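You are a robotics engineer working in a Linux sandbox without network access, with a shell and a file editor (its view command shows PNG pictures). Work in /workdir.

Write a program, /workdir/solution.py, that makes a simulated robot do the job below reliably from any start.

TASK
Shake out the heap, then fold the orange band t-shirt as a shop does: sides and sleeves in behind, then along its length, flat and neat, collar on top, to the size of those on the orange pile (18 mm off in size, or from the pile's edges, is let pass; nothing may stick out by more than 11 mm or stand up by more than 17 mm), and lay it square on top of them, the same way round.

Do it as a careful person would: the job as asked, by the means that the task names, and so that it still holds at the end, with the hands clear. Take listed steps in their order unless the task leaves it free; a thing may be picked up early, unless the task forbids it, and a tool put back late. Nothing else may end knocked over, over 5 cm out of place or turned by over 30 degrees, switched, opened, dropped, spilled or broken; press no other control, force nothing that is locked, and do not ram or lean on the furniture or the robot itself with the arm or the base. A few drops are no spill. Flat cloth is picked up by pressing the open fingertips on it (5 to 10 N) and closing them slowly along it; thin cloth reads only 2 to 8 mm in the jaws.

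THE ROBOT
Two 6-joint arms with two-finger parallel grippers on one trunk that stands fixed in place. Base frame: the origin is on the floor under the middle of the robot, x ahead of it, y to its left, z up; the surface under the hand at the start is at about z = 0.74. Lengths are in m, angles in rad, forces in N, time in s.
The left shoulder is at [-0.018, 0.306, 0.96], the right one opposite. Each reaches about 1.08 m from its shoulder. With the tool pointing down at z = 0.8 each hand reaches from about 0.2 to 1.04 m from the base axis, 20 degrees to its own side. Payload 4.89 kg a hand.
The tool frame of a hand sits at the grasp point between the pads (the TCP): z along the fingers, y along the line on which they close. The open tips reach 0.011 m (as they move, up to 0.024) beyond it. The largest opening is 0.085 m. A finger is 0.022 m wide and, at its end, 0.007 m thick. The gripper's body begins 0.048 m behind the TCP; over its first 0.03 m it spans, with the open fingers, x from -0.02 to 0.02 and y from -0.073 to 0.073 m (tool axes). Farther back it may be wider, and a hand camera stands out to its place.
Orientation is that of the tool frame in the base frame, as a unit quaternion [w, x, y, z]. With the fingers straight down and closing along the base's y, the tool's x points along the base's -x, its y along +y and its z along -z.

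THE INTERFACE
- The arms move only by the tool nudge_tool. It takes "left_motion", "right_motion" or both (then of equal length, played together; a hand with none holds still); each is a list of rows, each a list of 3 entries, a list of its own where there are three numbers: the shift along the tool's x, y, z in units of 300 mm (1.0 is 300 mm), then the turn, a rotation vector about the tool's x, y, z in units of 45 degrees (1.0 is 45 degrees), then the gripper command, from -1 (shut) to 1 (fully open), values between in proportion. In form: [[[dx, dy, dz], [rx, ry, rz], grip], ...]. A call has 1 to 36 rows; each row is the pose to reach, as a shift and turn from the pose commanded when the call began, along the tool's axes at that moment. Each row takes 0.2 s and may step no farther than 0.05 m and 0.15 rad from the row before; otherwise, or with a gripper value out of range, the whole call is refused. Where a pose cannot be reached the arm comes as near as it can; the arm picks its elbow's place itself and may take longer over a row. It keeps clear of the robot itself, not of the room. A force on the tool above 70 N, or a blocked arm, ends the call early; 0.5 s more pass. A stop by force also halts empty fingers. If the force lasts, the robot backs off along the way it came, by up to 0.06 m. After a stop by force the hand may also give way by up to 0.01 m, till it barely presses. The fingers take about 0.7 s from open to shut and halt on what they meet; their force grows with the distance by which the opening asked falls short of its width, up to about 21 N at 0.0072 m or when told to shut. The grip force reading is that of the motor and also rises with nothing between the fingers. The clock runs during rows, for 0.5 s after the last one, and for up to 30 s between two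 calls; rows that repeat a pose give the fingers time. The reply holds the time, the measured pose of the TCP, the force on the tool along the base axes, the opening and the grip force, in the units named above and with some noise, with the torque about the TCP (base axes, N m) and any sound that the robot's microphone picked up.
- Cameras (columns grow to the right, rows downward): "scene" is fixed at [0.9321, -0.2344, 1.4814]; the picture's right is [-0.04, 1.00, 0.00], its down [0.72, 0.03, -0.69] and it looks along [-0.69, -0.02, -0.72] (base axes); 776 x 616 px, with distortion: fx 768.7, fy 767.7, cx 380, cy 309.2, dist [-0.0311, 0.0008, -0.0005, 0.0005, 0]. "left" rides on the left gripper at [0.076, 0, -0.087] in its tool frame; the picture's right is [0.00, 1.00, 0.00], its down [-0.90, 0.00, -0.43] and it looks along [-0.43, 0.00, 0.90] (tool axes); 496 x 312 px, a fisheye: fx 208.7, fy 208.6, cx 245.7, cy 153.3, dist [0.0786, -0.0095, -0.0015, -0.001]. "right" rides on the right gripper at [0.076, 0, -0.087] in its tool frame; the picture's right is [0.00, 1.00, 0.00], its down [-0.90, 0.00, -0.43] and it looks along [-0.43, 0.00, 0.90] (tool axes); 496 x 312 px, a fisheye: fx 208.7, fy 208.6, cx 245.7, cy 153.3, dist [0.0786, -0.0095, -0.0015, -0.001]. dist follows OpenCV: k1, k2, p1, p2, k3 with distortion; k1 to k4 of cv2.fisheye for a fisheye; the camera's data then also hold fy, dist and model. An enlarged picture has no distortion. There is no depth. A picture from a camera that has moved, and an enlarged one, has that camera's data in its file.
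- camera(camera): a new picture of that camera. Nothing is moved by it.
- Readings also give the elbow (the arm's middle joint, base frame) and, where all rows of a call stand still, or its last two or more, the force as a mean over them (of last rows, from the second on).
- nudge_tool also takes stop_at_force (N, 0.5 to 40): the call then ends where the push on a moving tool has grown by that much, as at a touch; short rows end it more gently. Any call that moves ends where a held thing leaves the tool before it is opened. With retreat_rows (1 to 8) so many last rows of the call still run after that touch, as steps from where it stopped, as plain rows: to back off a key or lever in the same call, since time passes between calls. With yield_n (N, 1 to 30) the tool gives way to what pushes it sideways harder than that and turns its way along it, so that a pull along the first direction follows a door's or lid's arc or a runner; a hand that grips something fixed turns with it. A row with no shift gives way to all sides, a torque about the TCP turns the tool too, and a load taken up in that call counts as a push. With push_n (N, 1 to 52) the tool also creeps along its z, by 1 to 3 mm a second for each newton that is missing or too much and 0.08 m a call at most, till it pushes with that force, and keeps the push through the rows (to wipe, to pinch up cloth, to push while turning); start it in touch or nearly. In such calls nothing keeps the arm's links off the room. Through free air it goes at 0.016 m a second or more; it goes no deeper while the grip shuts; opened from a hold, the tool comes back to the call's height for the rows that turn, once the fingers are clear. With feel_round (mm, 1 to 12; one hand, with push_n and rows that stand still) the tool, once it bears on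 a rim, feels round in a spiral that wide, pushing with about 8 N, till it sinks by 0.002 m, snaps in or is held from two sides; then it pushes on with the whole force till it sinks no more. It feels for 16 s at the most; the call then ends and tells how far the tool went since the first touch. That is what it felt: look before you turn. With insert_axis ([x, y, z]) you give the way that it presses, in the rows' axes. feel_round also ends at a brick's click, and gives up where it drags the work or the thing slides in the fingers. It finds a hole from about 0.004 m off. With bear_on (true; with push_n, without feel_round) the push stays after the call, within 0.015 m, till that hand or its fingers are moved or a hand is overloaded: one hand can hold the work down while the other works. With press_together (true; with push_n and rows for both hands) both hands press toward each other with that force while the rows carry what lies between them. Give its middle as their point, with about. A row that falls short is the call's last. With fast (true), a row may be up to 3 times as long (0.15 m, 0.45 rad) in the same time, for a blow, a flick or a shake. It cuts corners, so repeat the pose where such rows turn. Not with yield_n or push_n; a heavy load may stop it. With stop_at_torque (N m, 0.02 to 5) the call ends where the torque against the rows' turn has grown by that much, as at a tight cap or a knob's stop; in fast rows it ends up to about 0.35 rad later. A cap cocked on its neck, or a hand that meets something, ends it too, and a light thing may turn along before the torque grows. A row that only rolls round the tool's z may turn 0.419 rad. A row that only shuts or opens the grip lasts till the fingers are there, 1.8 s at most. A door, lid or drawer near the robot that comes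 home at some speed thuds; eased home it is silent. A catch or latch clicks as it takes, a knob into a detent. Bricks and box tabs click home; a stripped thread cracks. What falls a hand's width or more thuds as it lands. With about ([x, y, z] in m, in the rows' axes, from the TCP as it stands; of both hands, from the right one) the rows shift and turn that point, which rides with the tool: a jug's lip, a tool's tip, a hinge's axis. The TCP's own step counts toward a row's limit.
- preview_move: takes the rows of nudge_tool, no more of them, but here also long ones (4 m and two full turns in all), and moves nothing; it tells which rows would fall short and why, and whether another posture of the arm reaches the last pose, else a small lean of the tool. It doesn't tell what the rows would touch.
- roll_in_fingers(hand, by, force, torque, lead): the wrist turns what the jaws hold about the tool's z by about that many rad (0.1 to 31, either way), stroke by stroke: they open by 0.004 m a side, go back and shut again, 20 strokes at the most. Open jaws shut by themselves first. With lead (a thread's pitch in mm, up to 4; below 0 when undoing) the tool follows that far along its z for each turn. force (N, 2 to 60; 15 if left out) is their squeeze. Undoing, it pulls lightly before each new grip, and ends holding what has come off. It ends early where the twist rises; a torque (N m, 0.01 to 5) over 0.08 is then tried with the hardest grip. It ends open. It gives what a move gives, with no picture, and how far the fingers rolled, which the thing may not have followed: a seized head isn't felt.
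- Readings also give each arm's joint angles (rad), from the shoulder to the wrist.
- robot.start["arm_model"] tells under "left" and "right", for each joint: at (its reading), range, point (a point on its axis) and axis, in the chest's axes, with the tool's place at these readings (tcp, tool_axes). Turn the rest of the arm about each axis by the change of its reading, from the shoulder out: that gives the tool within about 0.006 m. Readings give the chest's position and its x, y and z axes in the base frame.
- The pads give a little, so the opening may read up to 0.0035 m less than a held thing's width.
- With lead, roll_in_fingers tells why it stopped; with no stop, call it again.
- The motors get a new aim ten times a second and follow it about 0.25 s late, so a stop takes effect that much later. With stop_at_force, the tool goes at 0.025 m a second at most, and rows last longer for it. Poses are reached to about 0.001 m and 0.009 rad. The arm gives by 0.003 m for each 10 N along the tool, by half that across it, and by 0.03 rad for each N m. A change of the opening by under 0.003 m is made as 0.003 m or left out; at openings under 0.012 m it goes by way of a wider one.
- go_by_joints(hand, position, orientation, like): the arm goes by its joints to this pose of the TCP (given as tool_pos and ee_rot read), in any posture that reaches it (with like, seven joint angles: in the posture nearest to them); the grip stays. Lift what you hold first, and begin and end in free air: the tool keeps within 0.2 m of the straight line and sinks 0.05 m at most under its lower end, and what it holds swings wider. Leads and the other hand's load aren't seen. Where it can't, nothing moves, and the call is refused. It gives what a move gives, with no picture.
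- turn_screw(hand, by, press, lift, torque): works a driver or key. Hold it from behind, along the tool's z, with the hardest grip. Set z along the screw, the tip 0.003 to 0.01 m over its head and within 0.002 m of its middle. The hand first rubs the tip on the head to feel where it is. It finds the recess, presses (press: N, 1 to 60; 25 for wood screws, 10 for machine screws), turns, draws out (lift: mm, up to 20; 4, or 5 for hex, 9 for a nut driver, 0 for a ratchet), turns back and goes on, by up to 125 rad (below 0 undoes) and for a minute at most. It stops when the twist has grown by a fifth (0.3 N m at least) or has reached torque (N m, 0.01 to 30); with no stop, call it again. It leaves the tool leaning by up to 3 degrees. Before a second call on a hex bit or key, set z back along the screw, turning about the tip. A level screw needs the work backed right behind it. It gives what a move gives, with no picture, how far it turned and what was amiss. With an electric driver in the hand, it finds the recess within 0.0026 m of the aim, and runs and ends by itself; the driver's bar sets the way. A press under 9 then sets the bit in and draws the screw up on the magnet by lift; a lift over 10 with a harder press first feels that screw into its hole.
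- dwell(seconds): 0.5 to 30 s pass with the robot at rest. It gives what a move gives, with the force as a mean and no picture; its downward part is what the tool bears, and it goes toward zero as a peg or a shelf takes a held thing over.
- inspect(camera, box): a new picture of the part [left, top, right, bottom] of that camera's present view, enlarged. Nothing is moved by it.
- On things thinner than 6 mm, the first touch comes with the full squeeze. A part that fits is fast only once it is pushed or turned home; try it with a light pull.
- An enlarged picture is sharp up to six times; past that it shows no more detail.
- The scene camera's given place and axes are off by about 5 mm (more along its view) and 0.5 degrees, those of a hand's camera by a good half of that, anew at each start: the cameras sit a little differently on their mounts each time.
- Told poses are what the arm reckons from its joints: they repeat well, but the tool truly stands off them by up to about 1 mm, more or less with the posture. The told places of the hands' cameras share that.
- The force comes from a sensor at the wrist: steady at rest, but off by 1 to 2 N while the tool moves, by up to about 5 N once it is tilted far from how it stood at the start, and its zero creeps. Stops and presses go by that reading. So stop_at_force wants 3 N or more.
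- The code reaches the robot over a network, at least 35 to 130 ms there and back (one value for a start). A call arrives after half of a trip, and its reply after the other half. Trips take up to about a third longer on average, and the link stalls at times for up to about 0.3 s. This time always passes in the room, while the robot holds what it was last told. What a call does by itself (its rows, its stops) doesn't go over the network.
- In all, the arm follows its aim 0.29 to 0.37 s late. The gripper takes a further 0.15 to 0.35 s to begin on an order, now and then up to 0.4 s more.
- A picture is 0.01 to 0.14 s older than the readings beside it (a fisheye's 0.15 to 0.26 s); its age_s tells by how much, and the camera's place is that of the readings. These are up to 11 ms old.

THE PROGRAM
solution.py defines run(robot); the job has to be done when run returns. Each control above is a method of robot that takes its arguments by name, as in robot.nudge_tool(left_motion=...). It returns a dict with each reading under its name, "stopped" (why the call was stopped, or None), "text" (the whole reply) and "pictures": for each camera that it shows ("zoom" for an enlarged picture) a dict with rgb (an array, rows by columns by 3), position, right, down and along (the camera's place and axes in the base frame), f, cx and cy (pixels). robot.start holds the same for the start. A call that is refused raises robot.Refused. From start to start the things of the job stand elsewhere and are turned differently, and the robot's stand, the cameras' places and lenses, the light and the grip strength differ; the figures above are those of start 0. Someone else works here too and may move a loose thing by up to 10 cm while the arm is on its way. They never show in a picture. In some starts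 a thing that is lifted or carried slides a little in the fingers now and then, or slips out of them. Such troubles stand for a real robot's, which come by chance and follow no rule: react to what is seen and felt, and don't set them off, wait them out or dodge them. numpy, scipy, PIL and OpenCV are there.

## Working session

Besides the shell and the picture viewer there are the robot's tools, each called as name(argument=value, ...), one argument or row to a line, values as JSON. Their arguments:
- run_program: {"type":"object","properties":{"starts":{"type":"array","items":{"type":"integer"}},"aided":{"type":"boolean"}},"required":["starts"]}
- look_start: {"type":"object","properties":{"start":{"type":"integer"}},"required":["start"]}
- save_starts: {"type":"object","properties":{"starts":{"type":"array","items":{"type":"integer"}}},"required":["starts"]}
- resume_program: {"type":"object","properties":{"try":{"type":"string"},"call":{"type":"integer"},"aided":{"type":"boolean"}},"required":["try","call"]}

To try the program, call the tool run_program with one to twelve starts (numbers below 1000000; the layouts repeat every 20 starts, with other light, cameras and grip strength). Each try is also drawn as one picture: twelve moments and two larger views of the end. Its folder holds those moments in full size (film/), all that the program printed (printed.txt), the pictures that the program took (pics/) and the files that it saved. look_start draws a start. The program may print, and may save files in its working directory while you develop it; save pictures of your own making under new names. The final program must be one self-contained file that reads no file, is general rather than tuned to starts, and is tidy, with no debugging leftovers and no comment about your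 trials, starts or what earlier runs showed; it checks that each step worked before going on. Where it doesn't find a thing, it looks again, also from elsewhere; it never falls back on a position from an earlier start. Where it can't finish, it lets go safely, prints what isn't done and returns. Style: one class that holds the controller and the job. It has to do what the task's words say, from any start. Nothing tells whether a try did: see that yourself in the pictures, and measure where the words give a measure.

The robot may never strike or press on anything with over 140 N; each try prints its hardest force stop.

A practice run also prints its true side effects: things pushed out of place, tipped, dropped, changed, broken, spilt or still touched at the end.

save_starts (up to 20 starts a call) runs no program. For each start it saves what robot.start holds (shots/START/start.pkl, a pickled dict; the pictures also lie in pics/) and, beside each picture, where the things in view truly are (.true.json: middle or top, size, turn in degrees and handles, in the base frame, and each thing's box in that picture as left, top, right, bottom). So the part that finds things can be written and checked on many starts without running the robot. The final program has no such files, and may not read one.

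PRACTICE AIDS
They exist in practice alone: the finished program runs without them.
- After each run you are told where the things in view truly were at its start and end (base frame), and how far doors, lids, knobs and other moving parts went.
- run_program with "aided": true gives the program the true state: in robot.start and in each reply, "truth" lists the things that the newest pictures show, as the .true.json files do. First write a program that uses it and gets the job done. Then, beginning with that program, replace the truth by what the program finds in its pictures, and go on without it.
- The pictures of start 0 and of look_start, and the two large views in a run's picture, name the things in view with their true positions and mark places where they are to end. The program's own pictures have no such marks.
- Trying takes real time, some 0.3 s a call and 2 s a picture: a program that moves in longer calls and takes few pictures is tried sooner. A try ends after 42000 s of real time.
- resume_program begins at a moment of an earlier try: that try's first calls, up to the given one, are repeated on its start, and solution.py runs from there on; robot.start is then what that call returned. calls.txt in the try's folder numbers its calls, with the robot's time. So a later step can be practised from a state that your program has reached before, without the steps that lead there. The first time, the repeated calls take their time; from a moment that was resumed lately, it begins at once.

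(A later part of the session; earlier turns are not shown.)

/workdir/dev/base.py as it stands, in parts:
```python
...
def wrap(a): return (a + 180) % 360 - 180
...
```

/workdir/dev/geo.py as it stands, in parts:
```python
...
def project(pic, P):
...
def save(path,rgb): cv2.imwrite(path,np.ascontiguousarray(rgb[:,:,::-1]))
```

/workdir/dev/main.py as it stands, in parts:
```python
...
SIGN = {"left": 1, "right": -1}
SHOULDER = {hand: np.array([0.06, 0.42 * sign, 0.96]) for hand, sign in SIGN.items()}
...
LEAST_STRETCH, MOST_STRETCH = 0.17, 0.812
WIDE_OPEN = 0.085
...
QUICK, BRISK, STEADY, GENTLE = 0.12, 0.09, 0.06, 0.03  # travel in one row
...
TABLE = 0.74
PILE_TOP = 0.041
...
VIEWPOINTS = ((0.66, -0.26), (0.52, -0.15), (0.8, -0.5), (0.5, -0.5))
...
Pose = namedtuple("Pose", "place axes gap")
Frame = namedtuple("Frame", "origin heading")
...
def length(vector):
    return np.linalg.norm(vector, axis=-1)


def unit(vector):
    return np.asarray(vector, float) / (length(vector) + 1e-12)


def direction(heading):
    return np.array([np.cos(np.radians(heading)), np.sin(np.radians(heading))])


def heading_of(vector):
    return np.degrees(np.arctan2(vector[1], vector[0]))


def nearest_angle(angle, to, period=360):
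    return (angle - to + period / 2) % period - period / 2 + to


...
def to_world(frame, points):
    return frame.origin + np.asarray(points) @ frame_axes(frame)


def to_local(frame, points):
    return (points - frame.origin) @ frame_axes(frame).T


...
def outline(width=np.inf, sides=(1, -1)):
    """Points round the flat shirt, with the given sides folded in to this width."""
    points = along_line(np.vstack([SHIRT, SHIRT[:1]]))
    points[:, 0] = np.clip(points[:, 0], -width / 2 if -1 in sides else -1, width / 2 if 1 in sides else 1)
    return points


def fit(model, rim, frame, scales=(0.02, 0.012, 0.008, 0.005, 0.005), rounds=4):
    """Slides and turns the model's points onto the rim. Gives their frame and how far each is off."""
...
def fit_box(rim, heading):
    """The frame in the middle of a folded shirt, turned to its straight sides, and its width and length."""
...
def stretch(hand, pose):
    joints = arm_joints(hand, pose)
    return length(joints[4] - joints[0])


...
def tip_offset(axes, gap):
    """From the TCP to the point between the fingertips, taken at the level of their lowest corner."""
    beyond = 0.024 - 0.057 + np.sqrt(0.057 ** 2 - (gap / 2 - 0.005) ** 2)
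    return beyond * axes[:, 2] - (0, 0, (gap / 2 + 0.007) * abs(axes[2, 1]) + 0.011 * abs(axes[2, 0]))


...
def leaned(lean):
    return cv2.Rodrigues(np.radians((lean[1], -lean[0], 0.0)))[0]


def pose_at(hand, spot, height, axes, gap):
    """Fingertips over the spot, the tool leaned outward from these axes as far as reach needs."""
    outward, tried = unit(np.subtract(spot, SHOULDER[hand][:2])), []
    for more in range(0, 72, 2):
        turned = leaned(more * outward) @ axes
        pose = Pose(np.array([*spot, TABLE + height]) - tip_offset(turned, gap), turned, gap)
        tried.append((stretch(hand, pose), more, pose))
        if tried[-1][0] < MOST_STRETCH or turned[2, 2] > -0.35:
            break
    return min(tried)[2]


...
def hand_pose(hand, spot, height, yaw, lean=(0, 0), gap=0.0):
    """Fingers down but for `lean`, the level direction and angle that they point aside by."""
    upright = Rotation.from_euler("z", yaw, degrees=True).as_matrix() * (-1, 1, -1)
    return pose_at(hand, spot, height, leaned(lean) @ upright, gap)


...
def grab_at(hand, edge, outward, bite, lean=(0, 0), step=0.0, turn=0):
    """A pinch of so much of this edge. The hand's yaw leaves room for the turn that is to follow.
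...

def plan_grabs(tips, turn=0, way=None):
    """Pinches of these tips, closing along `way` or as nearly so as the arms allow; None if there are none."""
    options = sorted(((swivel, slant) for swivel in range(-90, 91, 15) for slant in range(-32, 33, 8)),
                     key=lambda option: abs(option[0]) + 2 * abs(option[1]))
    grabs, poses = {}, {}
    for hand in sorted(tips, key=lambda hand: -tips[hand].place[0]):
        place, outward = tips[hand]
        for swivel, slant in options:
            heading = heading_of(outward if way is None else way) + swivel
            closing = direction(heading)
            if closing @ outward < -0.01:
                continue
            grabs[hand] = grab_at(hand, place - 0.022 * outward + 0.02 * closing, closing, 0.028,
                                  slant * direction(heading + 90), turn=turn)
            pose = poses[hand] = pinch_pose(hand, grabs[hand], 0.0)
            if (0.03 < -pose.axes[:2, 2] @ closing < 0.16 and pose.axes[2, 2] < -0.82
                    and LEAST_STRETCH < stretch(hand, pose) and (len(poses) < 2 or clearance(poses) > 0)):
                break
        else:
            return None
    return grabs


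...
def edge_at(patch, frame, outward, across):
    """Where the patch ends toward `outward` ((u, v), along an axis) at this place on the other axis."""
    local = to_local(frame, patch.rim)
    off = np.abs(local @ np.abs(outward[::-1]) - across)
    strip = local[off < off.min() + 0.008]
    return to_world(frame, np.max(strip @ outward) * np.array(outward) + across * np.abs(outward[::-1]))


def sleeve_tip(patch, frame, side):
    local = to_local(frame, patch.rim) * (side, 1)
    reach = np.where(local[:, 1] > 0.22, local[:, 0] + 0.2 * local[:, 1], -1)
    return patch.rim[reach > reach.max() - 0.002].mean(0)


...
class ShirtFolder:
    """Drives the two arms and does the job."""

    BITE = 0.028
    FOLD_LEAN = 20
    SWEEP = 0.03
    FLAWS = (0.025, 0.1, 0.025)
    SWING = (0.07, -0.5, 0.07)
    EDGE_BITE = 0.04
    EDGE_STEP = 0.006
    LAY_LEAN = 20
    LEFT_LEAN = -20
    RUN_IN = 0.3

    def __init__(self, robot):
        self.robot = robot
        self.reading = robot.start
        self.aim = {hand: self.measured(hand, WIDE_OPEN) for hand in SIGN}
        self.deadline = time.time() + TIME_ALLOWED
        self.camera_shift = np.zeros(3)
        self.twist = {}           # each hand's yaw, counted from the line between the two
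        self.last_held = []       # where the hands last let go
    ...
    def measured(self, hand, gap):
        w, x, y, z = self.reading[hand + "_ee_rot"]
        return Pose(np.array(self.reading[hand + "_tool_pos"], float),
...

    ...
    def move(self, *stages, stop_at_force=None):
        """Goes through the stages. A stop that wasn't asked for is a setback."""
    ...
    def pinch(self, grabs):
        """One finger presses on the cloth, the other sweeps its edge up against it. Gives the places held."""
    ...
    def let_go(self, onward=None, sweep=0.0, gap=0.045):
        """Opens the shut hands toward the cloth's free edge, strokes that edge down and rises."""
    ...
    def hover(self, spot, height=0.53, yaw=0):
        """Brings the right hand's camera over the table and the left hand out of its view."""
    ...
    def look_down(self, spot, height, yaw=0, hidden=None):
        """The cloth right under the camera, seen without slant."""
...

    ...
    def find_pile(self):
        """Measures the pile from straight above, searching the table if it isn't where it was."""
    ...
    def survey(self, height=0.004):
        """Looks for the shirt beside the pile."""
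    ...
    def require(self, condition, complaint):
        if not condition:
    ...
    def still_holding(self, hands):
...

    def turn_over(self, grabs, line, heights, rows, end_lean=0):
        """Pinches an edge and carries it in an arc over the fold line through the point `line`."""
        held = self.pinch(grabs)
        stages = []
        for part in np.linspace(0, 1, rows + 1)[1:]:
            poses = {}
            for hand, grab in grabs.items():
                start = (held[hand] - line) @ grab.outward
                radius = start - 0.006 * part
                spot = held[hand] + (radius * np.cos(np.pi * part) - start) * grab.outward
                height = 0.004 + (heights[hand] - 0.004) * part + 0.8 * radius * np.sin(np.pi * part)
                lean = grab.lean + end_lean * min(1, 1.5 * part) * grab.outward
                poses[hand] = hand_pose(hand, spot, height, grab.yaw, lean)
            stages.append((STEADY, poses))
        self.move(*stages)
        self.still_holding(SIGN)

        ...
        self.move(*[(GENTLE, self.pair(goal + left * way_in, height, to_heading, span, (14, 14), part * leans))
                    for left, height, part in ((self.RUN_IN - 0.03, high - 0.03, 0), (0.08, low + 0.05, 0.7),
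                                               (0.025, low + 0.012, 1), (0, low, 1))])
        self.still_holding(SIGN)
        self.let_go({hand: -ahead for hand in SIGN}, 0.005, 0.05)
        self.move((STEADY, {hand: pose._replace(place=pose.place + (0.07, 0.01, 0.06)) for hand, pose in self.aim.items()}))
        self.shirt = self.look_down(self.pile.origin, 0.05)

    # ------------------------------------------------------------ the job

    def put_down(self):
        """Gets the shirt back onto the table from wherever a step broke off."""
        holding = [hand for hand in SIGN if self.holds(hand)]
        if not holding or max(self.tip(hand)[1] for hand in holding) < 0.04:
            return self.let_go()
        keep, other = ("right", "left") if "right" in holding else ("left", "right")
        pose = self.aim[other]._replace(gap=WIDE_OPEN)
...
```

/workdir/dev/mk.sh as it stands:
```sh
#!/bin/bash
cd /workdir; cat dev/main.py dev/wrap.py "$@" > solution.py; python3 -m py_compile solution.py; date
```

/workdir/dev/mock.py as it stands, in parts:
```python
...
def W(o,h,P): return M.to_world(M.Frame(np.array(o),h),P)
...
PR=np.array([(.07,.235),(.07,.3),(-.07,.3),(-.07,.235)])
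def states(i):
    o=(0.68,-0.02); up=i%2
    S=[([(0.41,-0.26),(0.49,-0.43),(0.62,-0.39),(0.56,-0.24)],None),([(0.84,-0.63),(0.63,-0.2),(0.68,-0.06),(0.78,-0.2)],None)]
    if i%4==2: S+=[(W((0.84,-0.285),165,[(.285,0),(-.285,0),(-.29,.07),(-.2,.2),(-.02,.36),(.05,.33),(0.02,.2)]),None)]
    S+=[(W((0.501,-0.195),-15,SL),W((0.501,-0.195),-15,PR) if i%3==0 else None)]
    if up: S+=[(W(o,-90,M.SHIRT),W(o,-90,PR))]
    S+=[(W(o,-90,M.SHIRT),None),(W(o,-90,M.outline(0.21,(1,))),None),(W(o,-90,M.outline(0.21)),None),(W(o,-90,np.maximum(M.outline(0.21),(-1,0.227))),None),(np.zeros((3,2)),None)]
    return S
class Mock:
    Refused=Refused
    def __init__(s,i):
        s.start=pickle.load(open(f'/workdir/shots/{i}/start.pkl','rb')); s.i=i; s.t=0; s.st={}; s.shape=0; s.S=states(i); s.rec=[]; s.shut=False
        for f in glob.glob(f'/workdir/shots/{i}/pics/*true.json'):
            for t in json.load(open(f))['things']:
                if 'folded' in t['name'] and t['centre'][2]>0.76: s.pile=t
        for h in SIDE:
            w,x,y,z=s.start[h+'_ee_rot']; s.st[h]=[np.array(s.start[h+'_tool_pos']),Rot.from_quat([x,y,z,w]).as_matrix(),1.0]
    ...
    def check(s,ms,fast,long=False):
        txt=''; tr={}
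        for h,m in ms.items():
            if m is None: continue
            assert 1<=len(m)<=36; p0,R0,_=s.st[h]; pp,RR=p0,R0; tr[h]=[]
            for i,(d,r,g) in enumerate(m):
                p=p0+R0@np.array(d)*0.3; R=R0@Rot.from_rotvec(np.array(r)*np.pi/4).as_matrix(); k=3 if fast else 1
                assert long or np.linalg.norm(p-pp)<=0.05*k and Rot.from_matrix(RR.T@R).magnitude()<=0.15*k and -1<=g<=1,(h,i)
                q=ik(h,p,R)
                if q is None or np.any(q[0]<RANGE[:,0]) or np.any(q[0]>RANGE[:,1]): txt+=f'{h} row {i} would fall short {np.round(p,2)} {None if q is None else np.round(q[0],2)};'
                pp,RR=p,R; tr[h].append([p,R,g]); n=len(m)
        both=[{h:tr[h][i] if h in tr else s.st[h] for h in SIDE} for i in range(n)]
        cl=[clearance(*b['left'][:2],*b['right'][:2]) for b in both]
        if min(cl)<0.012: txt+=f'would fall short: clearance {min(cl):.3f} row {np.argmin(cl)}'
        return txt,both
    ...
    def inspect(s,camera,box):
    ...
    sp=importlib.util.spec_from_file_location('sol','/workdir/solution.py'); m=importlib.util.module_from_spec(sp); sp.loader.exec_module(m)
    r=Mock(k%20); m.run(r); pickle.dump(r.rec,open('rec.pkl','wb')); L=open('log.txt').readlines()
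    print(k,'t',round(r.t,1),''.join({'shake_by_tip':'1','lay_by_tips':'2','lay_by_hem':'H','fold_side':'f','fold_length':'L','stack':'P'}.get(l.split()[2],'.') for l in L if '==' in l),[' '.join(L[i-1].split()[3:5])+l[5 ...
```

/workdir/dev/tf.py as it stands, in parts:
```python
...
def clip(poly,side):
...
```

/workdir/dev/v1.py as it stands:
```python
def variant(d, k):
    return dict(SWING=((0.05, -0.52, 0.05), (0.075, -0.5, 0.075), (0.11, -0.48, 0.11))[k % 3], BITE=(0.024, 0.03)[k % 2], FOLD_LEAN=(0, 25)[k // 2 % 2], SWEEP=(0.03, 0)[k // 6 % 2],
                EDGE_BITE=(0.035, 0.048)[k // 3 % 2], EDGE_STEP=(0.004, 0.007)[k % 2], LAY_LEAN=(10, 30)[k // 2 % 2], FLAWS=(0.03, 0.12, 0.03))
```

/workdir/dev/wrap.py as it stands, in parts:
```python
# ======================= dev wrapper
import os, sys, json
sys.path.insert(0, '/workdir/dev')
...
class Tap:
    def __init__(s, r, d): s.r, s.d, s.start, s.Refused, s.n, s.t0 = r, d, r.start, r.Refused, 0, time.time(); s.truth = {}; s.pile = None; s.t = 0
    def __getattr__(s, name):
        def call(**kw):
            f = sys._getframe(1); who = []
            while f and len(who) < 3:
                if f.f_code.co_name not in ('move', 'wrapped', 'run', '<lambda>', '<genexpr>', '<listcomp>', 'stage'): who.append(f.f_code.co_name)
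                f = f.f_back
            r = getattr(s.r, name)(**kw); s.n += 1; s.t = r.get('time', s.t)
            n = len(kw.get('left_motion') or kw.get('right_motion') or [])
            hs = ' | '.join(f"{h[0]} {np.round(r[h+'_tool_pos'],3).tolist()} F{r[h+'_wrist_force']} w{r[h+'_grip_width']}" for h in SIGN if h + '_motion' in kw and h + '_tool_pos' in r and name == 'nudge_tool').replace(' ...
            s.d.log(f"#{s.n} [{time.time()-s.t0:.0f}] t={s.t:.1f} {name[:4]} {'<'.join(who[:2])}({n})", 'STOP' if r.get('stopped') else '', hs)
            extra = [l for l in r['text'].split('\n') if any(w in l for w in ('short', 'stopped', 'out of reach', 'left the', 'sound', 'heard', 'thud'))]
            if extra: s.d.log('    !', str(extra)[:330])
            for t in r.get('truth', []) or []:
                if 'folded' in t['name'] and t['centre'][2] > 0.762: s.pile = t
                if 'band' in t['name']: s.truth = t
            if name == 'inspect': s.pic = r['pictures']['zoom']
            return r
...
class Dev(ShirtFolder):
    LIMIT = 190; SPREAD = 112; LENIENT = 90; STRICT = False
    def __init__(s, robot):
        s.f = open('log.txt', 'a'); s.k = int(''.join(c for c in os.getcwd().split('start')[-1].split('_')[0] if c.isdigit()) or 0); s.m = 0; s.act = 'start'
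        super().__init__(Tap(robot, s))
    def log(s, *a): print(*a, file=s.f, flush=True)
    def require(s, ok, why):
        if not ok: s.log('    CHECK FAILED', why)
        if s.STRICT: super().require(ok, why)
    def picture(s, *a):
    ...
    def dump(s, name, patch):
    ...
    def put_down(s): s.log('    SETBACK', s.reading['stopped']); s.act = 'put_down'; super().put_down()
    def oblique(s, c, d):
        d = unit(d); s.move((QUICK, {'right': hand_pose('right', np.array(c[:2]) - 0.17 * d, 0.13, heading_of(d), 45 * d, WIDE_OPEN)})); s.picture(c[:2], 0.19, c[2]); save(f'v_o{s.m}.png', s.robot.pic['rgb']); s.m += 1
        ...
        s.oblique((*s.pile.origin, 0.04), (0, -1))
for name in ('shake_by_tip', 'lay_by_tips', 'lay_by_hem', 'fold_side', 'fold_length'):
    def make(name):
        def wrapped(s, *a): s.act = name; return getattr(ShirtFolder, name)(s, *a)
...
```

View /workdir/dev/o.png

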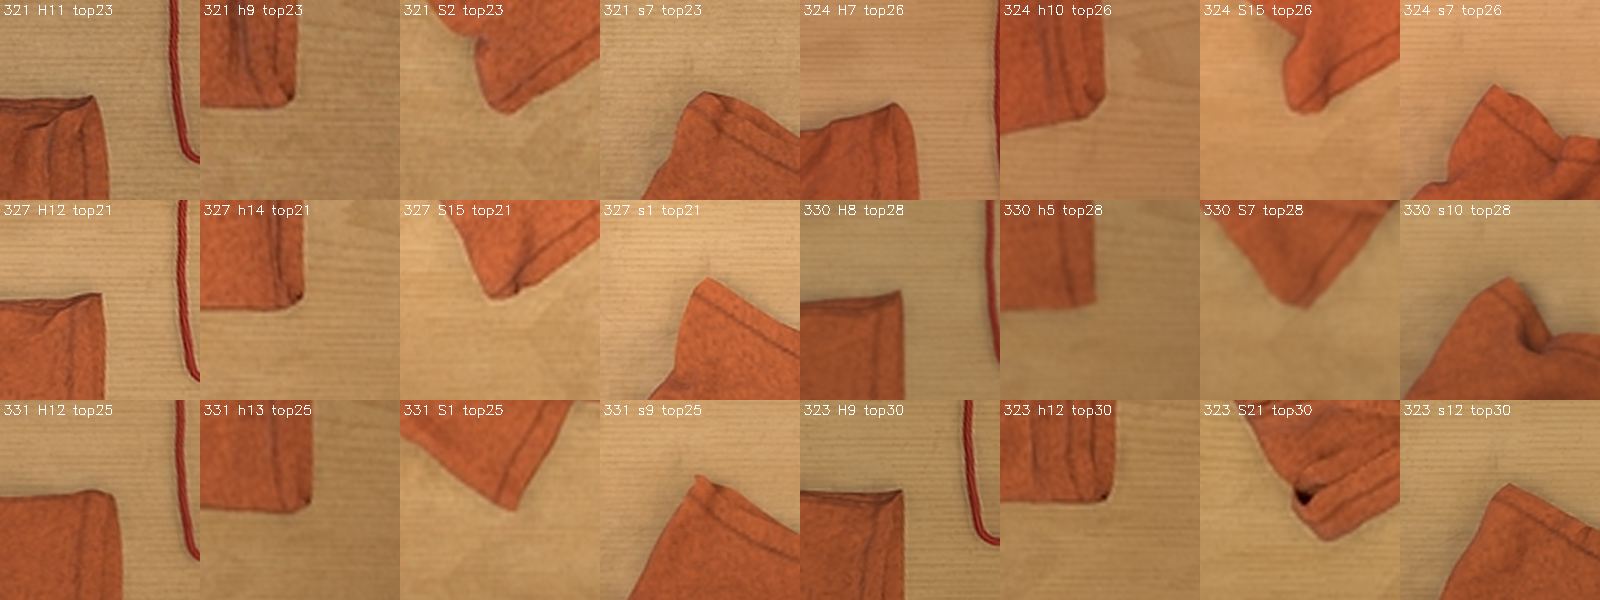

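```bash
cd /workdir && cp dev/main.py dev/main_012.py
python3 - <<'E'
import re
s=open('/workdir/dev/main.py').read()

s=s.replace('''def pose_at(hand, spot, height, axes, gap):
    """Fingertips over the spot, the tool leaned outward from these axes as far as reach needs."""
    outward, tried = unit(np.subtract(spot, SHOULDER[hand][:2])), []
    for more in range(0, 72, 2):
        turned = leaned(more * outward) @ axes
        pose = Pose(np.array([*spot, TABLE + height]) - tip_offset(turned, gap), turned, gap)
        tried.append((stretch(hand, pose), more, pose))
        if tried[-1][0] < MOST_STRETCH or turned[2, 2] > -0.35:
            break
    return min(tried)[2]
''','''def yawed(yaw):
    return Rotation.from_euler("z", yaw, degrees=True).as_matrix()


def pose_at(hand, spot, height, axes, gap):
    """Fingertips over the spot, the tool swung outward from these axes as far as reach needs."""
    farthest = unit((*unit(np.subtract(spot, SHOULDER[hand][:2])), -0.37))
    pivot, tried = unit(np.cross(axes[:, 2], farthest)), []
    for more in np.arange(0, np.arccos(min(1, axes[:, 2] @ farthest)) + 0.01, 0.035):
        turned = cv2.Rodrigues(more * pivot)[0] @ axes
        pose = Pose(np.array([*spot, TABLE + height]) - tip_offset(turned, gap), turned, gap)
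        tried.append((stretch(hand, pose), more, pose))
        if tried[-1][0] < MOST_STRETCH:
            break
    return min(tried)[2]
''')
s=s.replace('''    upright = Rotation.from_euler("z", yaw, degrees=True).as_matrix() * (-1, 1, -1)
    return pose_at(hand, spot, height, leaned(lean) @ upright, gap)
''','''    return pose_at(hand, spot, height, leaned(lean) @ yawed(yaw) * (-1, 1, -1), gap)
''')
s=s.replace('''def plan_grabs(tips''','''def held_pose(hand, grab, spot, height, turn, lean):
    """The hand with the cloth of this grab turned by the matrix `turn` from how it lay.

    The fingers point in from the edge as nearly in the cloth's plane as this much lean allows.
    """
    axes = turn @ leaned(-90 * grab.outward) @ yawed(grab.yaw) * (-1, 1, -1)
    excess = max(0, np.degrees(np.arccos(np.clip(-axes[2, 2], -1, 1))) - lean)
    return pose_at(hand, spot, height, leaned(-excess * unit(axes[:2, 2])) @ axes, 0.0)


def plan_grabs(tips''')

a=s.index('    def turn_over(self'); b=s.index('    # ------------------------------------------------------------ the job')
s=s[:a]+'''    def turn_over(self, grabs, line, outward, heights, leans, rows, pull=0.0, allowance=0.006):
        """Pinches an edge, pulls it `outward` and carries it in an arc back over the fold line, like a page."""
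        held = {hand: spot + pull * outward for hand, spot in self.pinch(grabs).items()}
        line = line + pull * outward
        stages = []
        if pull:
            stages = [(GENTLE, {hand: held_pose(hand, grab, held[hand] - back * outward, 0.015, np.eye(3), leans[0])
                                for hand, grab in grabs.items()}) for back in (pull - 0.015, 0)]
        for part in np.linspace(0, 1, rows + 1)[1:]:
            turn = leaned(np.interp(part, (0, 0.3, 0.6, 1), (0, 75, 105, 180)) * outward)
            poses = {}
            for hand, grab in grabs.items():
                start = (held[hand] - line) @ outward
                radius = start - allowance * part
                spot = held[hand] + (radius * np.cos(np.pi * part) - start) * outward
                height = 0.004 + (heights[hand] - 0.004) * part + 0.8 * radius * np.sin(np.pi * part)
                poses[hand] = held_pose(hand, grab, spot, height, turn, np.interp(part, (0, 0.5, 1), leans))
            stages.append((STEADY, poses))
        self.move(*stages)
        self.still_holding(SIGN)

    def fold_side(self, side, folded):
        """Folds one side with its sleeve onto the back."""
        width = 0.21
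        outward = side * direction(self.frame.heading + 90)
        edges = edge_at(self.shirt, self.frame, (side, 0), 0.018), sleeve_tip(self.shirt, self.frame, side)
        grabs = {hand: grab_at(hand, edge, outward, self.BITE) for hand, edge in zip(SIGN, edges)}
        self.turn_over(grabs, to_world(self.frame, (side * width / 2, 0)), outward,
                       {"left": 0.011, "right": 0.012 + 0.003 * len(folded)}, (5, 15, self.FOLD_LEAN), 11)
        self.let_go({hand: -outward for hand in SIGN}, self.SWEEP)
        self.survey(0.006)
        self.frame, off = fit(outline(width, folded), self.shirt.rim, self.frame)
        edges = [to_local(self.frame, edge_at(self.shirt, self.frame, (side, 0), v))[0] * side
                 for v in np.arange(0.03, 0.42, 0.03)]
        self.require(np.abs(np.subtract(edges, width / 2)).max() < 0.012, "a side fold is not straight")

    def corner_grabs(self, frame, skews, bite, step, turn):
        """Pinches of the two corners at the near end of the frame, from the sides but for these skews."""
        back, grabs = -direction(frame.heading), {}
        for (hand, sign), skew in zip(SIGN.items(), skews):
            end = to_local(frame, edge_at(self.shirt, frame, (0, -1), -sign * 0.08))[1]
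            side = to_local(frame, edge_at(self.shirt, frame, (-sign, 0), end + 0.03))[0]
            outward = direction(frame.heading - sign * (90 + skew))
            anchor = to_world(frame, (side + sign * np.interp(skew, (0, 45, 90), (bite, 0.8 * bite, 0.018)),
                                      end + np.interp(skew, (0, 45, 90), (self.INSET, 0.8 * bite, bite))))
            grabs[hand] = grab_at(hand, anchor + bite * outward, outward, bite, step=step,
                                  turn=turn - sign * 2 * (90 - skew))
        return grabs

    def fold_length(self):
        """Folds the hem up to the shoulders."""
        grabs = self.corner_grabs(self.frame, self.HEM_SKEWS, self.HEM_BITE, 0.005, 0)
        collar = to_local(self.frame, self.shirt.rim)[:, 1].max()
        self.turn_over(grabs, to_world(self.frame, (0, collar - 0.243)), -direction(self.frame.heading),
                       {hand: 0.016 for hand in SIGN}, self.HEM_LEANS, 14, self.PULL, 0.016)
        self.let_go({hand: direction(2 * self.frame.heading + 180 - heading_of(grab.outward))
                     for hand, grab in grabs.items()}, 0.01)
        self.survey(0.012)
        self.frame, size = fit_box(self.shirt.rim, self.frame.heading)
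        self.require(np.abs(size - (0.21, 0.235)).max() < 0.014, "the folded shirt is not the size of the pile")

    # ------------------------------------------------------------ stacking

    def stack(self):
        """Lifts the shirt by its fold and lays it over, collar up, on the pile."""
        self.find_pile()
        frame, size = fit_box(self.shirt.rim, self.frame.heading)
        back, spin = -direction(frame.heading), nearest_angle(self.pile.heading - frame.heading - 180, 0)
        grabs = self.corner_grabs(frame, self.EDGE_SKEWS, self.EDGE_BITE, self.EDGE_STEP, spin)
        self.hover(VIEWPOINTS[0], 0.3)
        held = self.pinch(grabs)
        middle = (held["left"] + held["right"]) / 2
        u, v = to_local(frame, middle)
        goal, drop, low = to_world(self.pile, (-u, v)), size[1] / 2 - v, PILE_TOP + 0.003
        laid = yawed(spin) @ leaned(180 * back)

        def stage(spot, height, turn, lean):
            arms = {hand: turn @ (*(held[hand] - middle), 0) for hand in SIGN}
            return GENTLE, {hand: held_pose(hand, grabs[hand], spot + arm[:2], height + arm[2], turn, lean)
                            for hand, arm in arms.items()}

        def laying(slant, ahead, height, steepness, lean):
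            """The shirt rises from the pile along a line that is slanted to bring the left hand within reach."""
            way = direction(self.pile.heading + slant)
            return stage(goal + ahead * way, low + height, leaned(-steepness * way) @ laid, lean)

        for slant in range(0, 32, 2):
            hanging = drop * np.cos(np.radians(slant)) + size[0] / 2 * np.sin(np.radians(slant))
            first = (slant, hanging + self.RUN_IN, hanging + 0.03, self.STEEP, self.HANG_LEAN)
            if stretch("left", laying(*first)[1]["left"]) < MOST_STRETCH:
                break
        start, over = middle - 0.8 * drop * back, goal + first[1] * direction(self.pile.heading + slant)
        self.move(stage(middle - 0.01 * back, 0.025, leaned(15 * back), 30),
                  stage(middle - 0.3 * drop * back, 0.55 * drop, leaned(65 * back), 40),
                  stage(start, drop + 0.02, leaned(90 * back), 45),
                  *[stage(start + part * (over - start), low + hanging + 0.035,
                          yawed(part * (spin + slant)) @ leaned(90 * back), self.HANG_LEAN) for part in (0.25, 0.5, 0.75)],
                  laying(*first))
        self.still_holding(SIGN)
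        self.move(laying(slant, hanging + self.RUN_IN - 0.015, hanging - 0.005, self.STEEP, self.HANG_LEAN),
                  laying(slant, 0.45 * hanging + self.RUN_IN / 2, 0.55 * hanging, 60, self.HANG_LEAN),
                  laying(slant, 0.12 * hanging, 0.2 * hanging, 30, self.LAY_LEAN),
                  laying(slant, 0, 0, 0, self.LAY_LEAN))
        self.still_holding(SIGN)
        self.let_go({hand: (laid @ (*grab.outward, 0))[:2] for hand, grab in grabs.items()}, 0.008)
        self.shirt = self.look_down(self.pile.origin, 0.05)

    def pat(self, spots):
        """Presses the shirt on the pile with the open fingertips at these places of the pile's frame."""
        def stage(pace, spot, height):
            return pace, {"right": hand_pose("right", to_world(self.pile, spot), PILE_TOP + height, self.pile.heading, gap=WIDE_OPEN)}

        self.move(stage(QUICK, spots[0], 0.07),
                  *[stage(STEADY, spot, height) for spot in spots for height in (0.05, 0.016, self.PAT, self.PAT, 0.05)])

'''+s[b:]

s=s.replace('''    BITE = 0.028
    FOLD_LEAN = 20
    SWEEP = 0.03
    FLAWS = (0.025, 0.1, 0.025)
    SWING = (0.07, -0.5, 0.07)
    EDGE_BITE = 0.04
    EDGE_STEP = 0.006
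    LAY_LEAN = 20
    LEFT_LEAN = -20
    RUN_IN = 0.3
''','''    BITE = 0.024
    FOLD_LEAN = 30
    SWEEP = 0.02
    FLAWS = (0.022, 0.1, 0.025)
    SWING = (0.05, -0.52, 0.05)
    INSET = 0.022
    HEM_SKEWS = (0, 0)
    HEM_BITE = 0.026
    HEM_LEANS = (25, 35, 35)
    PULL = 0.1
    EDGE_SKEWS = (0, 0)
    EDGE_BITE = 0.032
    EDGE_STEP = 0.008
    HANG_LEAN = 62
    LAY_LEAN = 50
    STEEP = 75
    RUN_IN = 0.0
    PAT = 0.009
''')
open('/workdir/dev/main.py','w').write(s)
E
grep -n "def leaned" -A3 dev/main.py
```

```text
182:def leaned(lean):
183-    return cv2.Rodrigues(np.radians((lean[1], -lean[0], 0.0)))[0]
184-
185-
```

```bash
cd /workdir && python3 - <<'E'
s=open('dev/wrap.py').read()
a=s.index('    def oblique('); b=s.index('for name in (')
s=s[:a]+'''    def oblique(s, c, d, name):
        d = unit(d); s.move((QUICK, {'right': hand_pose('right', np.array(c[:2]) - 0.19 * d, 0.11, heading_of(d), 45 * d, WIDE_OPEN)})); s.picture(c[:2], 0.17, c[2]); save(f'v_{name}.png', s.robot.pic['rgb'][::-1, ::-1].copy())
    def scene(s, c, radius, name):
        from geo import project
        p = s.robot.start['pictures'].get('scene')
        if p is None: return
        u, v = project(p, np.array(c)); k = p['f'] * radius / length(np.array(c) - p['position']); H, W = p['rgb'].shape[:2]
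        box = [int(x) for x in (max(u - k, 0), max(v - k, 0), min(u + k, W - 1), min(v + k, H - 1))]
        if box[2] - box[0] > 40 and box[3] - box[1] > 40: s.robot.inspect(camera='scene', box=box); save(f'v_{name}.png', s.robot.pic['rgb'])
    def fingers(s, name):
        for h in SIGN: s.robot.inspect(camera=h, box=[126, 70, 366, 310]); save(f'v_{name}{h[0]}.png', s.robot.pic['rgb'])
    def stereo(s, c, height, name):
        pics = []
        for dy in (0.05, -0.05):
            s.hover(np.add(c, (0.076, dy)), 0.22 + height); s.picture(c, 0.18, height); pics.append({**s.robot.pic, 'position': s.robot.pic['position'] + s.measured('right', 0).axes @ s.camera_shift})
        pickle.dump(dict(c=c, pics=pics, truth=s.robot.truth, pile=s.robot.pile), open(f's_{name}.pkl', 'wb'))
    def pinch(s, grabs):
        held = super().pinch(grabs)
        if s.act in ('stack', 'fold_length'): s.fingers(s.act[0] + '0')
        return held
    def local(s, name):
        t = s.robot.pile; T = s.robot.truth
        if t and T:
            F = Frame(np.array(t['centre'][:2]), t['yaw'] + 90); mm = lambda P: str(np.round(1000 * np.c_[to_local(F, np.array(P)[:, :2]), np.array(P)[:, 2] - 0.781]).astype(int).tolist()).replace(', ', ',')
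            s.log('    ' + name, mm(T['corners']), 'top', round(1000 * (T['top_z'] - 0.781)), 'HhN', mm(T['own_corners'][:2] + [T['neck']]), 'pile', t['centre'], t['yaw'])
    def still_holding(s, hands):
        if s.act in ('stack', 'fold_length'):
            s.h = getattr(s, 'h', 0) + 1; n = f'h{s.h}' if s.act == 'stack' else 'f1'; s.h *= s.act == 'stack'
            s.scene((s.aim['left'].place + s.aim['right'].place) / 2 - (0, 0, 0.08) if n == 'h1' else (*s.pile.origin, 0.8) if n == 'h2' else (0.68, -0.28, 0.76), 0.22, n); s.fingers(n)
            if s.act == 'stack': s.local('HELD')
        super().still_holding(hands)
    def fold_length(s):
        s.stereo(to_world(s.frame, (0, 0.35)), 0.01, 'strip'); s.act = 'fold_length'; super().fold_length(); s.log('    size', np.round(fit_box(s.shirt.rim, s.frame.heading)[1], 3)); s.stereo(s.frame.origin, 0.02, 'packet')
    def stack(s):
        s.act = 'stack'
        try: super().stack()
        except Missed: raise
        except Setback as e: s.log('    FAILED', e); s.hover(s.pile.origin, 0.45); s.picture(s.pile.origin, 0.3, 0.05); save('v_top.png', s.robot.pic['rgb']); raise Done
        s.dump('P', s.shirt); save('v_top.png', s.robot.pic['rgb']); s.local('RESULT'); s.stereo(s.pile.origin, 0.06, 'laid'); s.oblique((*s.pile.origin, 0.05), (0, -1), 'o1')
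        s.hover(s.pile.origin, 0.25); s.pat([(u, -0.102) for u in (0, 0.044, -0.044)]); s.stereo(s.pile.origin, 0.06, 'pat1'); s.local('PAT1')
        s.pat([(u, v) for v in (-0.07, 0.0, 0.06) for u in (0.044, -0.044)]); s.stereo(s.pile.origin, 0.06, 'pat2'); s.local('PAT2'); s.oblique((*s.pile.origin, 0.05), (0, -1), 'o2')
        s.hover(s.pile.origin, 0.3)
'''+s[b:]
s=s.replace("'fold_side', 'fold_length'):\n    def make","'fold_side'):\n    def make").replace("import os, sys, json","import os, sys, json, pickle")
s=s.replace("if 'folded' in t['name'] and t['centre'][2] > 0.762: s.pile = t","if 'folded' in t['name'] and t['centre'][2] > 0.762: s.pile = t")
s=s.replace("LIMIT = 190","LIMIT = 200")
open('dev/wrap.py','w').write(s)
open('dev/v1.py','w').write('''def variant(d, k):
    T = {40: ((0, 0), .1, (0, 0), .006, .0, 75), 42: ((0, 0), 0, (0, 90), .008, .015, 85), 43: ((40, 40), .1, (35, 45), .011, -.015, 65), 46: ((0, 0), .1, (0, 0), .011, -.015, 65),
         48: ((0, 0), .1, (0, 90), .006, .0, 75), 49: ((40, 40), .1, (35, 45), .006, .0, 85), 51: ((0, 0), 0, (0, 0), .011, .015, 85), 52: ((0, 0), .1, (35, 45), .008, -.015, 75),
         53: ((40, 40), .1, (0, 0), .008, .03, 75), 54: ((0, 0), .1, (0, 90), .011, -.015, 65), 57: ((40, 40), 0, (0, 0), .006, .0, 75), 58: ((0, 0), .1, (35, 45), .008, .015, 75)}
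    return dict(zip('HEM_SKEWS PULL EDGE_SKEWS EDGE_STEP RUN_IN STEEP'.split(), T.get(k, T[40])))
''')
s=open('dev/mock.py').read()
s=s.replace("def states(i):","def states(i,pull):").replace("(W(o,-90,np.maximum(M.outline(0.21),(-1,0.227))),None)","(W(np.add(o,(0,pull)),-90,np.maximum(M.outline(0.21),(-1,0.237))),None)")
s=s.replace("def __init__(s,i):","def __init__(s,i,pull):").replace("s.S=states(i)","s.S=states(i,pull)").replace("Mock(k%20)","Mock(k%20,m.variant(None,k%100).get('PULL',M.ShirtFolder.PULL))")
s=s.replace("                pp,RR=p,R;","""                if q is not None:
                    low=min(q[1][n][2]-0.74-0.058 for n in ('w1','w2','w3'))
                    if low<0.008: txt+=f'{h} row {i} short: wrist {low:.3f} over table;'
                pp,RR=p,R;""")
open('dev/mock.py','w').write(s)
E
./dev/mk.sh dev/v1.py; time python3 dev/mock.py 340 342 343 346 348 349 351 352 353 354 357 358; cat dev/t12.py
```

```text
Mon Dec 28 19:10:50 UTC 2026
340 t 141.0 .12HffLP ["nudg let_go<fold_length(7) ['would fall short: clearance -0.029 row 4']\n", "nudg stack<stack(30) ['would fall short: clearance -0.017 row 17']\n", "nudg stack<stack(16) ['would fall short: clearance 0.012 row 15']\n", "nudg let_go<stack(6) ['would fall short: clearance 0.004 row 5']\n"]
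342 t 154.2 .122HffLP ["nudg let_go<fold_length(7) ['would fall short: clearance -0.047 row 5']\n", "nudg pinch<pinch(9) ['would fall short: clearance 0.010 row 5']\n"]
343 t 158.0 .12HHffLP ["nudg stack<stack(28) ['would fall short: clearance 0.009 row 15']\n", "nudg stack<stack(14) ['would fall short: clearance -0.096 row 9']\n", "nudg let_go<stack(6) ['would fall short: clearance -0.105 row 5']\n", "nudg hover<look_down(8) ['would fall short: clearance -0.103 row 0']\n"]
346 t 155.4 .122HffLP ["nudg let_go<fold_length(7) ['would fall short: clearance -0.029 row 4']\n"]
348 t 140.8 .12HffLP ["nudg let_go<fold_length(7) ['would fall short: clearance -0.029 row 4']\n", "nudg stack<stack(16) ['right row 12 would fall short [ 0.35 -0.69  0.86] [-1.68  0.13  2.9   3.27  0.72  0.18];right row 13 would fall short [ 0.34 -0.69  0.84] [-1.", "nudg let_go<stack(6) ['right row 0 would fall short [ 0.32 -0.69  0.81] [-1.84  0.5   2.94  3.45  0.7   0.02];right row 1 would fall short [ 0.31 -0.69  0.81] [-1.88"]
349 t 158.8 .12HHffLP ["nudg stack<stack(29) ['would fall short: clearance 0.011 row 16']\n", "nudg stack<stack(16) ['would fall short: clearance -0.065 row 15']\n", "nudg let_go<stack(6) ['would fall short: clearance -0.065 row 0']\n", "nudg hover<look_down(8) ['would fall short: clearance -0.032 row 0']\n"]
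351 t 159.2 .12HHffLP ["nudg let_go<fold_length(7) ['would fall short: clearance -0.047 row 5']\n", "nudg stack<stack(27) ['would fall short: clearance -0.049 row 17']\n"]
352 t 139.4 .12HffLP ["nudg let_go<fold_length(7) ['would fall short: clearance -0.029 row 4']\n", "nudg stack<stack(14) ['would fall short: clearance 0.011 row 13']\n", "nudg let_go<stack(6) ['would fall short: clearance 0.011 row 0']\n"]
353 t 157.0 .12HHffLP ["nudg stack<stack(26) ['would fall short: clearance -0.004 row 16']\n", "nudg stack<stack(14) ['would fall short: clearance -0.018 row 13']\n", "nudg let_go<stack(6) ['would fall short: clearance -0.028 row 5']\n", "nudg hover<look_down(8) ['would fall short: clearance -0.012 row 0']\n"]
354 t 155.4 .122HffLP ["nudg let_go<fold_length(7) ['would fall short: clearance -0.029 row 4']\n"]
357 t 158.0 .12HHffLP ["nudg let_go<fold_length(7) ['would fall short: clearance -0.009 row 4']\n", "nudg stack<stack(26) ['would fall short: clearance -0.033 row 16']\n"]
358 t 154.0 .122HffLP ["nudg let_go<fold_length(7) ['would fall short: clearance -0.029 row 4']\n", "nudg stack<stack(14) ['would fall short: clearance -0.074 row 11']\n", "nudg let_go<stack(6) ['would fall short: clearance -0.101 row 5']\n", "nudg hover<look_down(8) ['would fall short: clearance -0.089 row 0']\n"]
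import sys,numpy as np,pickle; sys.path.insert(0,'/workdir/dev')
from main import *
import kin
rec=pickle.load(open(f'/tmp/mock/m_start{sys.argv[1]}/rec.pkl','rb'))
for who,both in rec:
    if sys.argv[2] not in who: continue
    print(who)
    for b in both:
        P={h:Pose(b[h][0],b[h][1],(b[h][2]+1)*0.0425) for h in SIGN}; o=''
        for h in SIGN:
            q=kin.ik(h,*P[h][:2]); sp,ht=fingertips(P[h]); o+=f" {h[0]} {np.round([*sp,ht],3)} tilt {np.degrees(np.arccos(-P[h].axes[2,2])):.0f}@{heading_of(P[h].axes[:,2]):.0f} st {stretch(h,P[h]):.3f} q6 {None if q is None else round(q[0][5],1)}"
        print(o,f"cl {1000*clearance(P):.0f} ({1000*kin.clearance(*P['left'][:2],*P['right'][:2]):.0f})")
real	1m13.845s
user	1m12.990s
sys	0m3.386s
```

```bash
cd /workdir && python3 dev/t12.py 340 'fold_length' | tail -38 | cut -c1-150; python3 dev/t12.py 340 'stack' | sed -n '18,90p' | awk 'NR%2' | cut -c1-150
```

```text
turn_over<fold_length
 l [ 0.596 -0.027  0.015] tilt 25@-6 st 0.500 q6 2.1 r [ 0.762 -0.027  0.015] tilt 25@-180 st 0.807 q6 1.8 cl 6 (61)
 l [0.596 0.001 0.015] tilt 25@-4 st 0.482 q6 2.1 r [0.762 0.001 0.015] tilt 23@176 st 0.806 q6 1.9 cl 23 (77)
 l [0.596 0.03  0.015] tilt 25@-2 st 0.465 q6 2.0 r [0.762 0.03  0.015] tilt 21@172 st 0.806 q6 1.9 cl 39 (93)
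 l [0.596 0.058 0.015] tilt 25@0 st 0.449 q6 2.0 r [0.762 0.058 0.015] tilt 19@167 st 0.806 q6 1.9 cl 54 (108)
 l [0.596 0.051 0.043] tilt 26@0 st 0.450 q6 1.7 r [0.762 0.051 0.043] tilt 19@163 st 0.802 q6 1.6 cl 52 (107)
 l [0.596 0.035 0.08 ] tilt 28@0 st 0.461 q6 1.4 r [0.762 0.035 0.08 ] tilt 20@165 st 0.806 q6 1.3 cl 34 (92)
 l [0.596 0.008 0.112] tilt 29@0 st 0.480 q6 1.1 r [0.762 0.008 0.112] tilt 21@166 st 0.807 q6 0.9 cl 15 (74)
 l [ 0.596 -0.026  0.139] tilt 31@-5 st 0.498 q6 0.9 r [ 0.762 -0.026  0.139] tilt 22@168 st 0.805 q6 0.6 cl 5 (66)
 l [ 0.596 -0.066  0.159] tilt 34@-18 st 0.504 q6 0.8 r [ 0.762 -0.066  0.159] tilt 25@172 st 0.811 q6 0.4 cl 5 (72)
 l [ 0.596 -0.111  0.171] tilt 38@-25 st 0.521 q6 0.7 r [ 0.762 -0.111  0.171] tilt 26@173 st 0.805 q6 0.2 cl 2 (68)
 l [ 0.596 -0.157  0.176] tilt 45@-36 st 0.526 q6 0.7 r [ 0.762 -0.157  0.176] tilt 29@176 st 0.809 q6 0.0 cl 8 (72)
 l [ 0.596 -0.203  0.171] tilt 48@-40 st 0.549 q6 0.7 r [ 0.762 -0.203  0.171] tilt 31@178 st 0.805 q6 -0.1 cl 6 (69)
 l [ 0.596 -0.246  0.159] tilt 55@-45 st 0.568 q6 0.6 r [ 0.762 -0.246  0.159] tilt 35@-180 st 0.811 q6 -0.4 cl 0 (62)
 l [ 0.596 -0.284  0.14 ] tilt 55@-45 st 0.599 q6 0.4 r [ 0.762 -0.284  0.14 ] tilt 35@-180 st 0.799 q6 -0.6 cl 7 (71)
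 l [ 0.596 -0.315  0.114] tilt 55@-45 st 0.626 q6 0.2 r [ 0.762 -0.315  0.114] tilt 35@-180 st 0.789 q6 -0.9 cl 10 (73)
 l [ 0.596 -0.338  0.084] tilt 52@-44 st 0.651 q6 -0.1 r [ 0.762 -0.338  0.084] tilt 35@-180 st 0.780 q6 -1.2 cl 11 (65)
 l [ 0.596 -0.352  0.051] tilt 48@-40 st 0.673 q6 -0.3 r [ 0.762 -0.352  0.051] tilt 35@-180 st 0.773 q6 -1.4 cl 4 (52)
 l [ 0.596 -0.354  0.033] tilt 46@-38 st 0.681 q6 -0.5 r [ 0.762 -0.354  0.033] tilt 35@-180 st 0.770 q6 -1.5 cl 4 (50)
 l [ 0.596 -0.356  0.016] tilt 42@-30 st 0.701 q6 -0.6 r [ 0.762 -0.356  0.016] tilt 35@-180 st 0.768 q6 -1.6 cl -10 (29)
let_go<fold_length
 l [ 0.595 -0.355  0.007] tilt 42@-30 st 0.701 q6 -0.6 r [ 0.764 -0.356  0.006] tilt 35@-180 st 0.768 q6 -1.6 cl -10 (29)
 l [ 0.588 -0.355  0.011] tilt 42@-30 st 0.698 q6 -0.6 r [ 0.77  -0.356  0.01 ] tilt 35@-180 st 0.775 q6 -1.6 cl -23 (16)
 l [ 0.579 -0.355  0.015] tilt 42@-30 st 0.693 q6 -0.6 r [ 0.779 -0.356  0.015] tilt 35@-180 st 0.784 q6 -1.6 cl -40 (0)
 l [ 0.574 -0.356  0.018] tilt 42@-30 st 0.691 q6 -0.6 r [ 0.785 -0.356  0.018] tilt 35@-180 st 0.791 q6 -1.6 cl -52 (-11)
 l [ 0.564 -0.356  0.019] tilt 42@-30 st 0.686 q6 -0.6 r [ 0.795 -0.356  0.019] tilt 35@-180 st 0.801 q6 -1.6 cl -73 (-29)
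 l [ 0.564 -0.356  0.032] tilt 45@-36 st 0.673 q6 -0.6 r [ 0.795 -0.356  0.033] tilt 35@-180 st 0.802 q6 -1.6 cl -64 (-13)
 l [ 0.564 -0.356  0.046] tilt 48@-40 st 0.662 q6 -0.5 r [ 0.795 -0.356  0.046] tilt 35@-180 st 0.804 q6 -1.6 cl -52 (5)
 l [ 0.602 -0.317  0.194] tilt 70@-42 st 0.625 q6 1.4 r [ 0.754 -0.317  0.194] tilt 36@179 st 0.806 q6 0.1 cl 4 (65)
 l [ 0.602 -0.352  0.232] tilt 77@-44 st 0.656 q6 1.4 r [ 0.754 -0.352  0.232] tilt 35@178 st 0.811 q6 -0.1 cl -12 (48)
 l [ 0.591 -0.372  0.263] tilt 76@-39 st 0.675 q6 1.1 r [ 0.739 -0.391  0.264] tilt 37@166 st 0.810 q6 -0.0 cl -37 (22)
 l [ 0.579 -0.391  0.295] tilt 77@-33 st 0.699 q6 0.8 r [ 0.725 -0.43   0.296] tilt 39@155 st 0.810 q6 0.0 cl -63 (-5)
 l [ 0.568 -0.414  0.312] tilt 78@-34 st 0.716 q6 0.6 r [ 0.707 -0.473  0.312] tilt 43@146 st 0.810 q6 0.1 cl -63 (-7)
 l [ 0.558 -0.44   0.312] tilt 78@-41 st 0.722 q6 0.5 r [ 0.685 -0.52   0.312] tilt 49@139 st 0.810 q6 0.1 cl -49 (7)
 l [ 0.549 -0.467  0.312] tilt 76@-48 st 0.732 q6 0.3 r [ 0.661 -0.567  0.312] tilt 54@133 st 0.810 q6 0.1 cl -34 (10)
 l [ 0.542 -0.495  0.312] tilt 66@-53 st 0.753 q6 0.1 r [ 0.636 -0.612  0.312] tilt 60@127 st 0.810 q6 0.1 cl -31 (9)
 l [ 0.537 -0.525  0.306] tilt 64@-59 st 0.776 q6 -0.1 r [ 0.609 -0.655  0.316] tilt 61@119 st 0.800 q6 0.1 cl -8 (40)
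 l [ 0.535 -0.557  0.293] tilt 66@-65 st 0.798 q6 -0.3 r [ 0.579 -0.696  0.323] tilt 61@107 st 0.781 q6 -0.0 cl 28 (82)
stack<stack
 l [ 0.519 -0.577  0.252] tilt 63@-76 st 0.811 q6 -0.5 r [ 0.549 -0.721  0.292] tilt 62@102 st 0.753 q6 -0.1 cl 64 (116)
 l [ 0.485 -0.587  0.219] tilt 63@-78 st 0.804 q6 -0.6 r [ 0.511 -0.732  0.258] tilt 62@100 st 0.720 q6 -0.2 cl 51 (105)
 l [ 0.45  -0.597  0.186] tilt 62@-80 st 0.800 q6 -0.7 r [ 0.473 -0.742  0.224] tilt 62@99 st 0.691 q6 -0.3 cl 33 (90)
 l [ 0.415 -0.607  0.154] tilt 62@-82 st 0.797 q6 -0.7 r [ 0.436 -0.753  0.19 ] tilt 62@98 st 0.665 q6 -0.4 cl 14 (69)
 l [ 0.389 -0.615  0.124] tilt 58@-85 st 0.801 q6 -1.0 r [ 0.403 -0.763  0.154] tilt 57@97 st 0.628 q6 -0.6 cl -3 (51)
 l [ 0.362 -0.622  0.095] tilt 53@-87 st 0.807 q6 -1.2 r [ 0.37  -0.772  0.119] tilt 52@94 st 0.591 q6 -0.8 cl -25 (29)
 l [ 0.341 -0.628  0.068] tilt 51@-88 st 0.811 q6 -1.5 r [ 0.344 -0.779  0.082] tilt 50@91 st 0.565 q6 -1.1 cl -38 (15)
 l [ 0.325 -0.633  0.044] tilt 52@-89 st 0.812 q6 -1.9 r [ 0.325 -0.785  0.044] tilt 50@90 st 0.553 q6 -1.4 cl -36 (12)
 l [ 0.325 -0.631  0.028] tilt 52@-89 st 0.812 q6 -1.9 r [ 0.325 -0.787  0.029] tilt 50@90 st 0.553 q6 -1.4 cl -36 (11)
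 l [ 0.325 -0.616  0.041] tilt 52@-89 st 0.796 q6 -1.9 r [ 0.325 -0.802  0.041] tilt 50@90 st 0.569 q6 -1.4 cl -40 (7)
 l [ 0.325 -0.603  0.047] tilt 52@-89 st 0.782 q6 -1.9 r [ 0.325 -0.815  0.047] tilt 50@90 st 0.582 q6 -1.4 cl -40 (8)
oblique<stack
 l [0.5  0.2  0.26] tilt 0@36 st 0.474 q6 -0.5 r [ 0.467 -0.663  0.204] tilt 20@-62 st 0.350 q6 -0.2 cl 341 (482)
 l [0.5  0.2  0.26] tilt 0@36 st 0.474 q6 -0.5 r [ 0.436 -0.567  0.138] tilt 37@-80 st 0.249 q6 0.7 cl 345 (483)
hover<stack
 l [0.5  0.2  0.26] tilt 0@35 st 0.474 q6 -0.5 r [ 0.421 -0.589  0.188] tilt 37@-80 st 0.257 q6 0.7 cl 311 (486)
 l [0.5  0.2  0.26] tilt 0@33 st 0.474 q6 -0.5 r [ 0.422 -0.649  0.214] tilt 20@-62 st 0.316 q6 -0.2 cl 295 (467)
 l [0.5  0.2  0.26] tilt 0@25 st 0.474 q6 -0.5 r [ 0.42  -0.709  0.25 ] tilt nan@-11 st 0.443 q6 -1.0 cl 372 (493)
 l [0.5  0.2  0.26] tilt 0@25 st 0.474 q6 -0.5 r [ 0.369 -0.709  0.18 ] tilt nan@-15 st 0.369 q6 -1.1 cl 380 (498)
 l [0.5  0.2  0.26] tilt 0@25 st 0.474 q6 -0.5 r [ 0.318 -0.709  0.091] tilt nan@-26 st 0.291 q6 -1.2 cl 437 (529)
 l [0.5  0.2  0.26] tilt 0@25 st 0.474 q6 -0.5 r [ 0.318 -0.709  0.05 ] tilt nan@-26 st 0.276 q6 -1.2 cl 476 (535)
 l [0.5  0.2  0.26] tilt 0@25 st 0.474 q6 -0.5 r [ 0.318 -0.709  0.091] tilt nan@-26 st 0.291 q6 -1.2 cl 437 (529)
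 l [0.5  0.2  0.26] tilt 0@25 st 0.474 q6 -0.5 r [ 0.318 -0.665  0.057] tilt nan@-26 st 0.246 q6 -1.1 cl 443 (527)
 l [0.5  0.2  0.26] tilt 0@25 st 0.474 q6 -0.5 r [ 0.318 -0.665  0.05 ] tilt nan@-26 st 0.244 q6 -1.1 cl 453 (528)
 l [0.5  0.2  0.26] tilt 0@25 st 0.474 q6 -0.5 r [ 0.318 -0.709  0.091] tilt nan@-26 st 0.291 q6 -1.2 cl 437 (529)
 l [0.5  0.2  0.26] tilt 0@25 st 0.474 q6 -0.5 r [ 0.318 -0.753  0.057] tilt nan@-26 st 0.312 q6 -1.2 cl 482 (538)/workdir/dev/t12.py:11: RuntimeWarning: invalid value encountered in arccos
  q=kin.ik(h,*P[h][:2]); sp,ht=fingertips(P[h]); o+=f" {h[0]} {np.round([*sp,ht],3)} tilt {np.degrees(np.arccos(-P[h].axes[2,2])):.0f}@{heading_of(P[h].axes[:,2]):.0f} st {stretch(h,P[h]):.3f} q6 {None if q is None else round(q[0][5],1)}"
```

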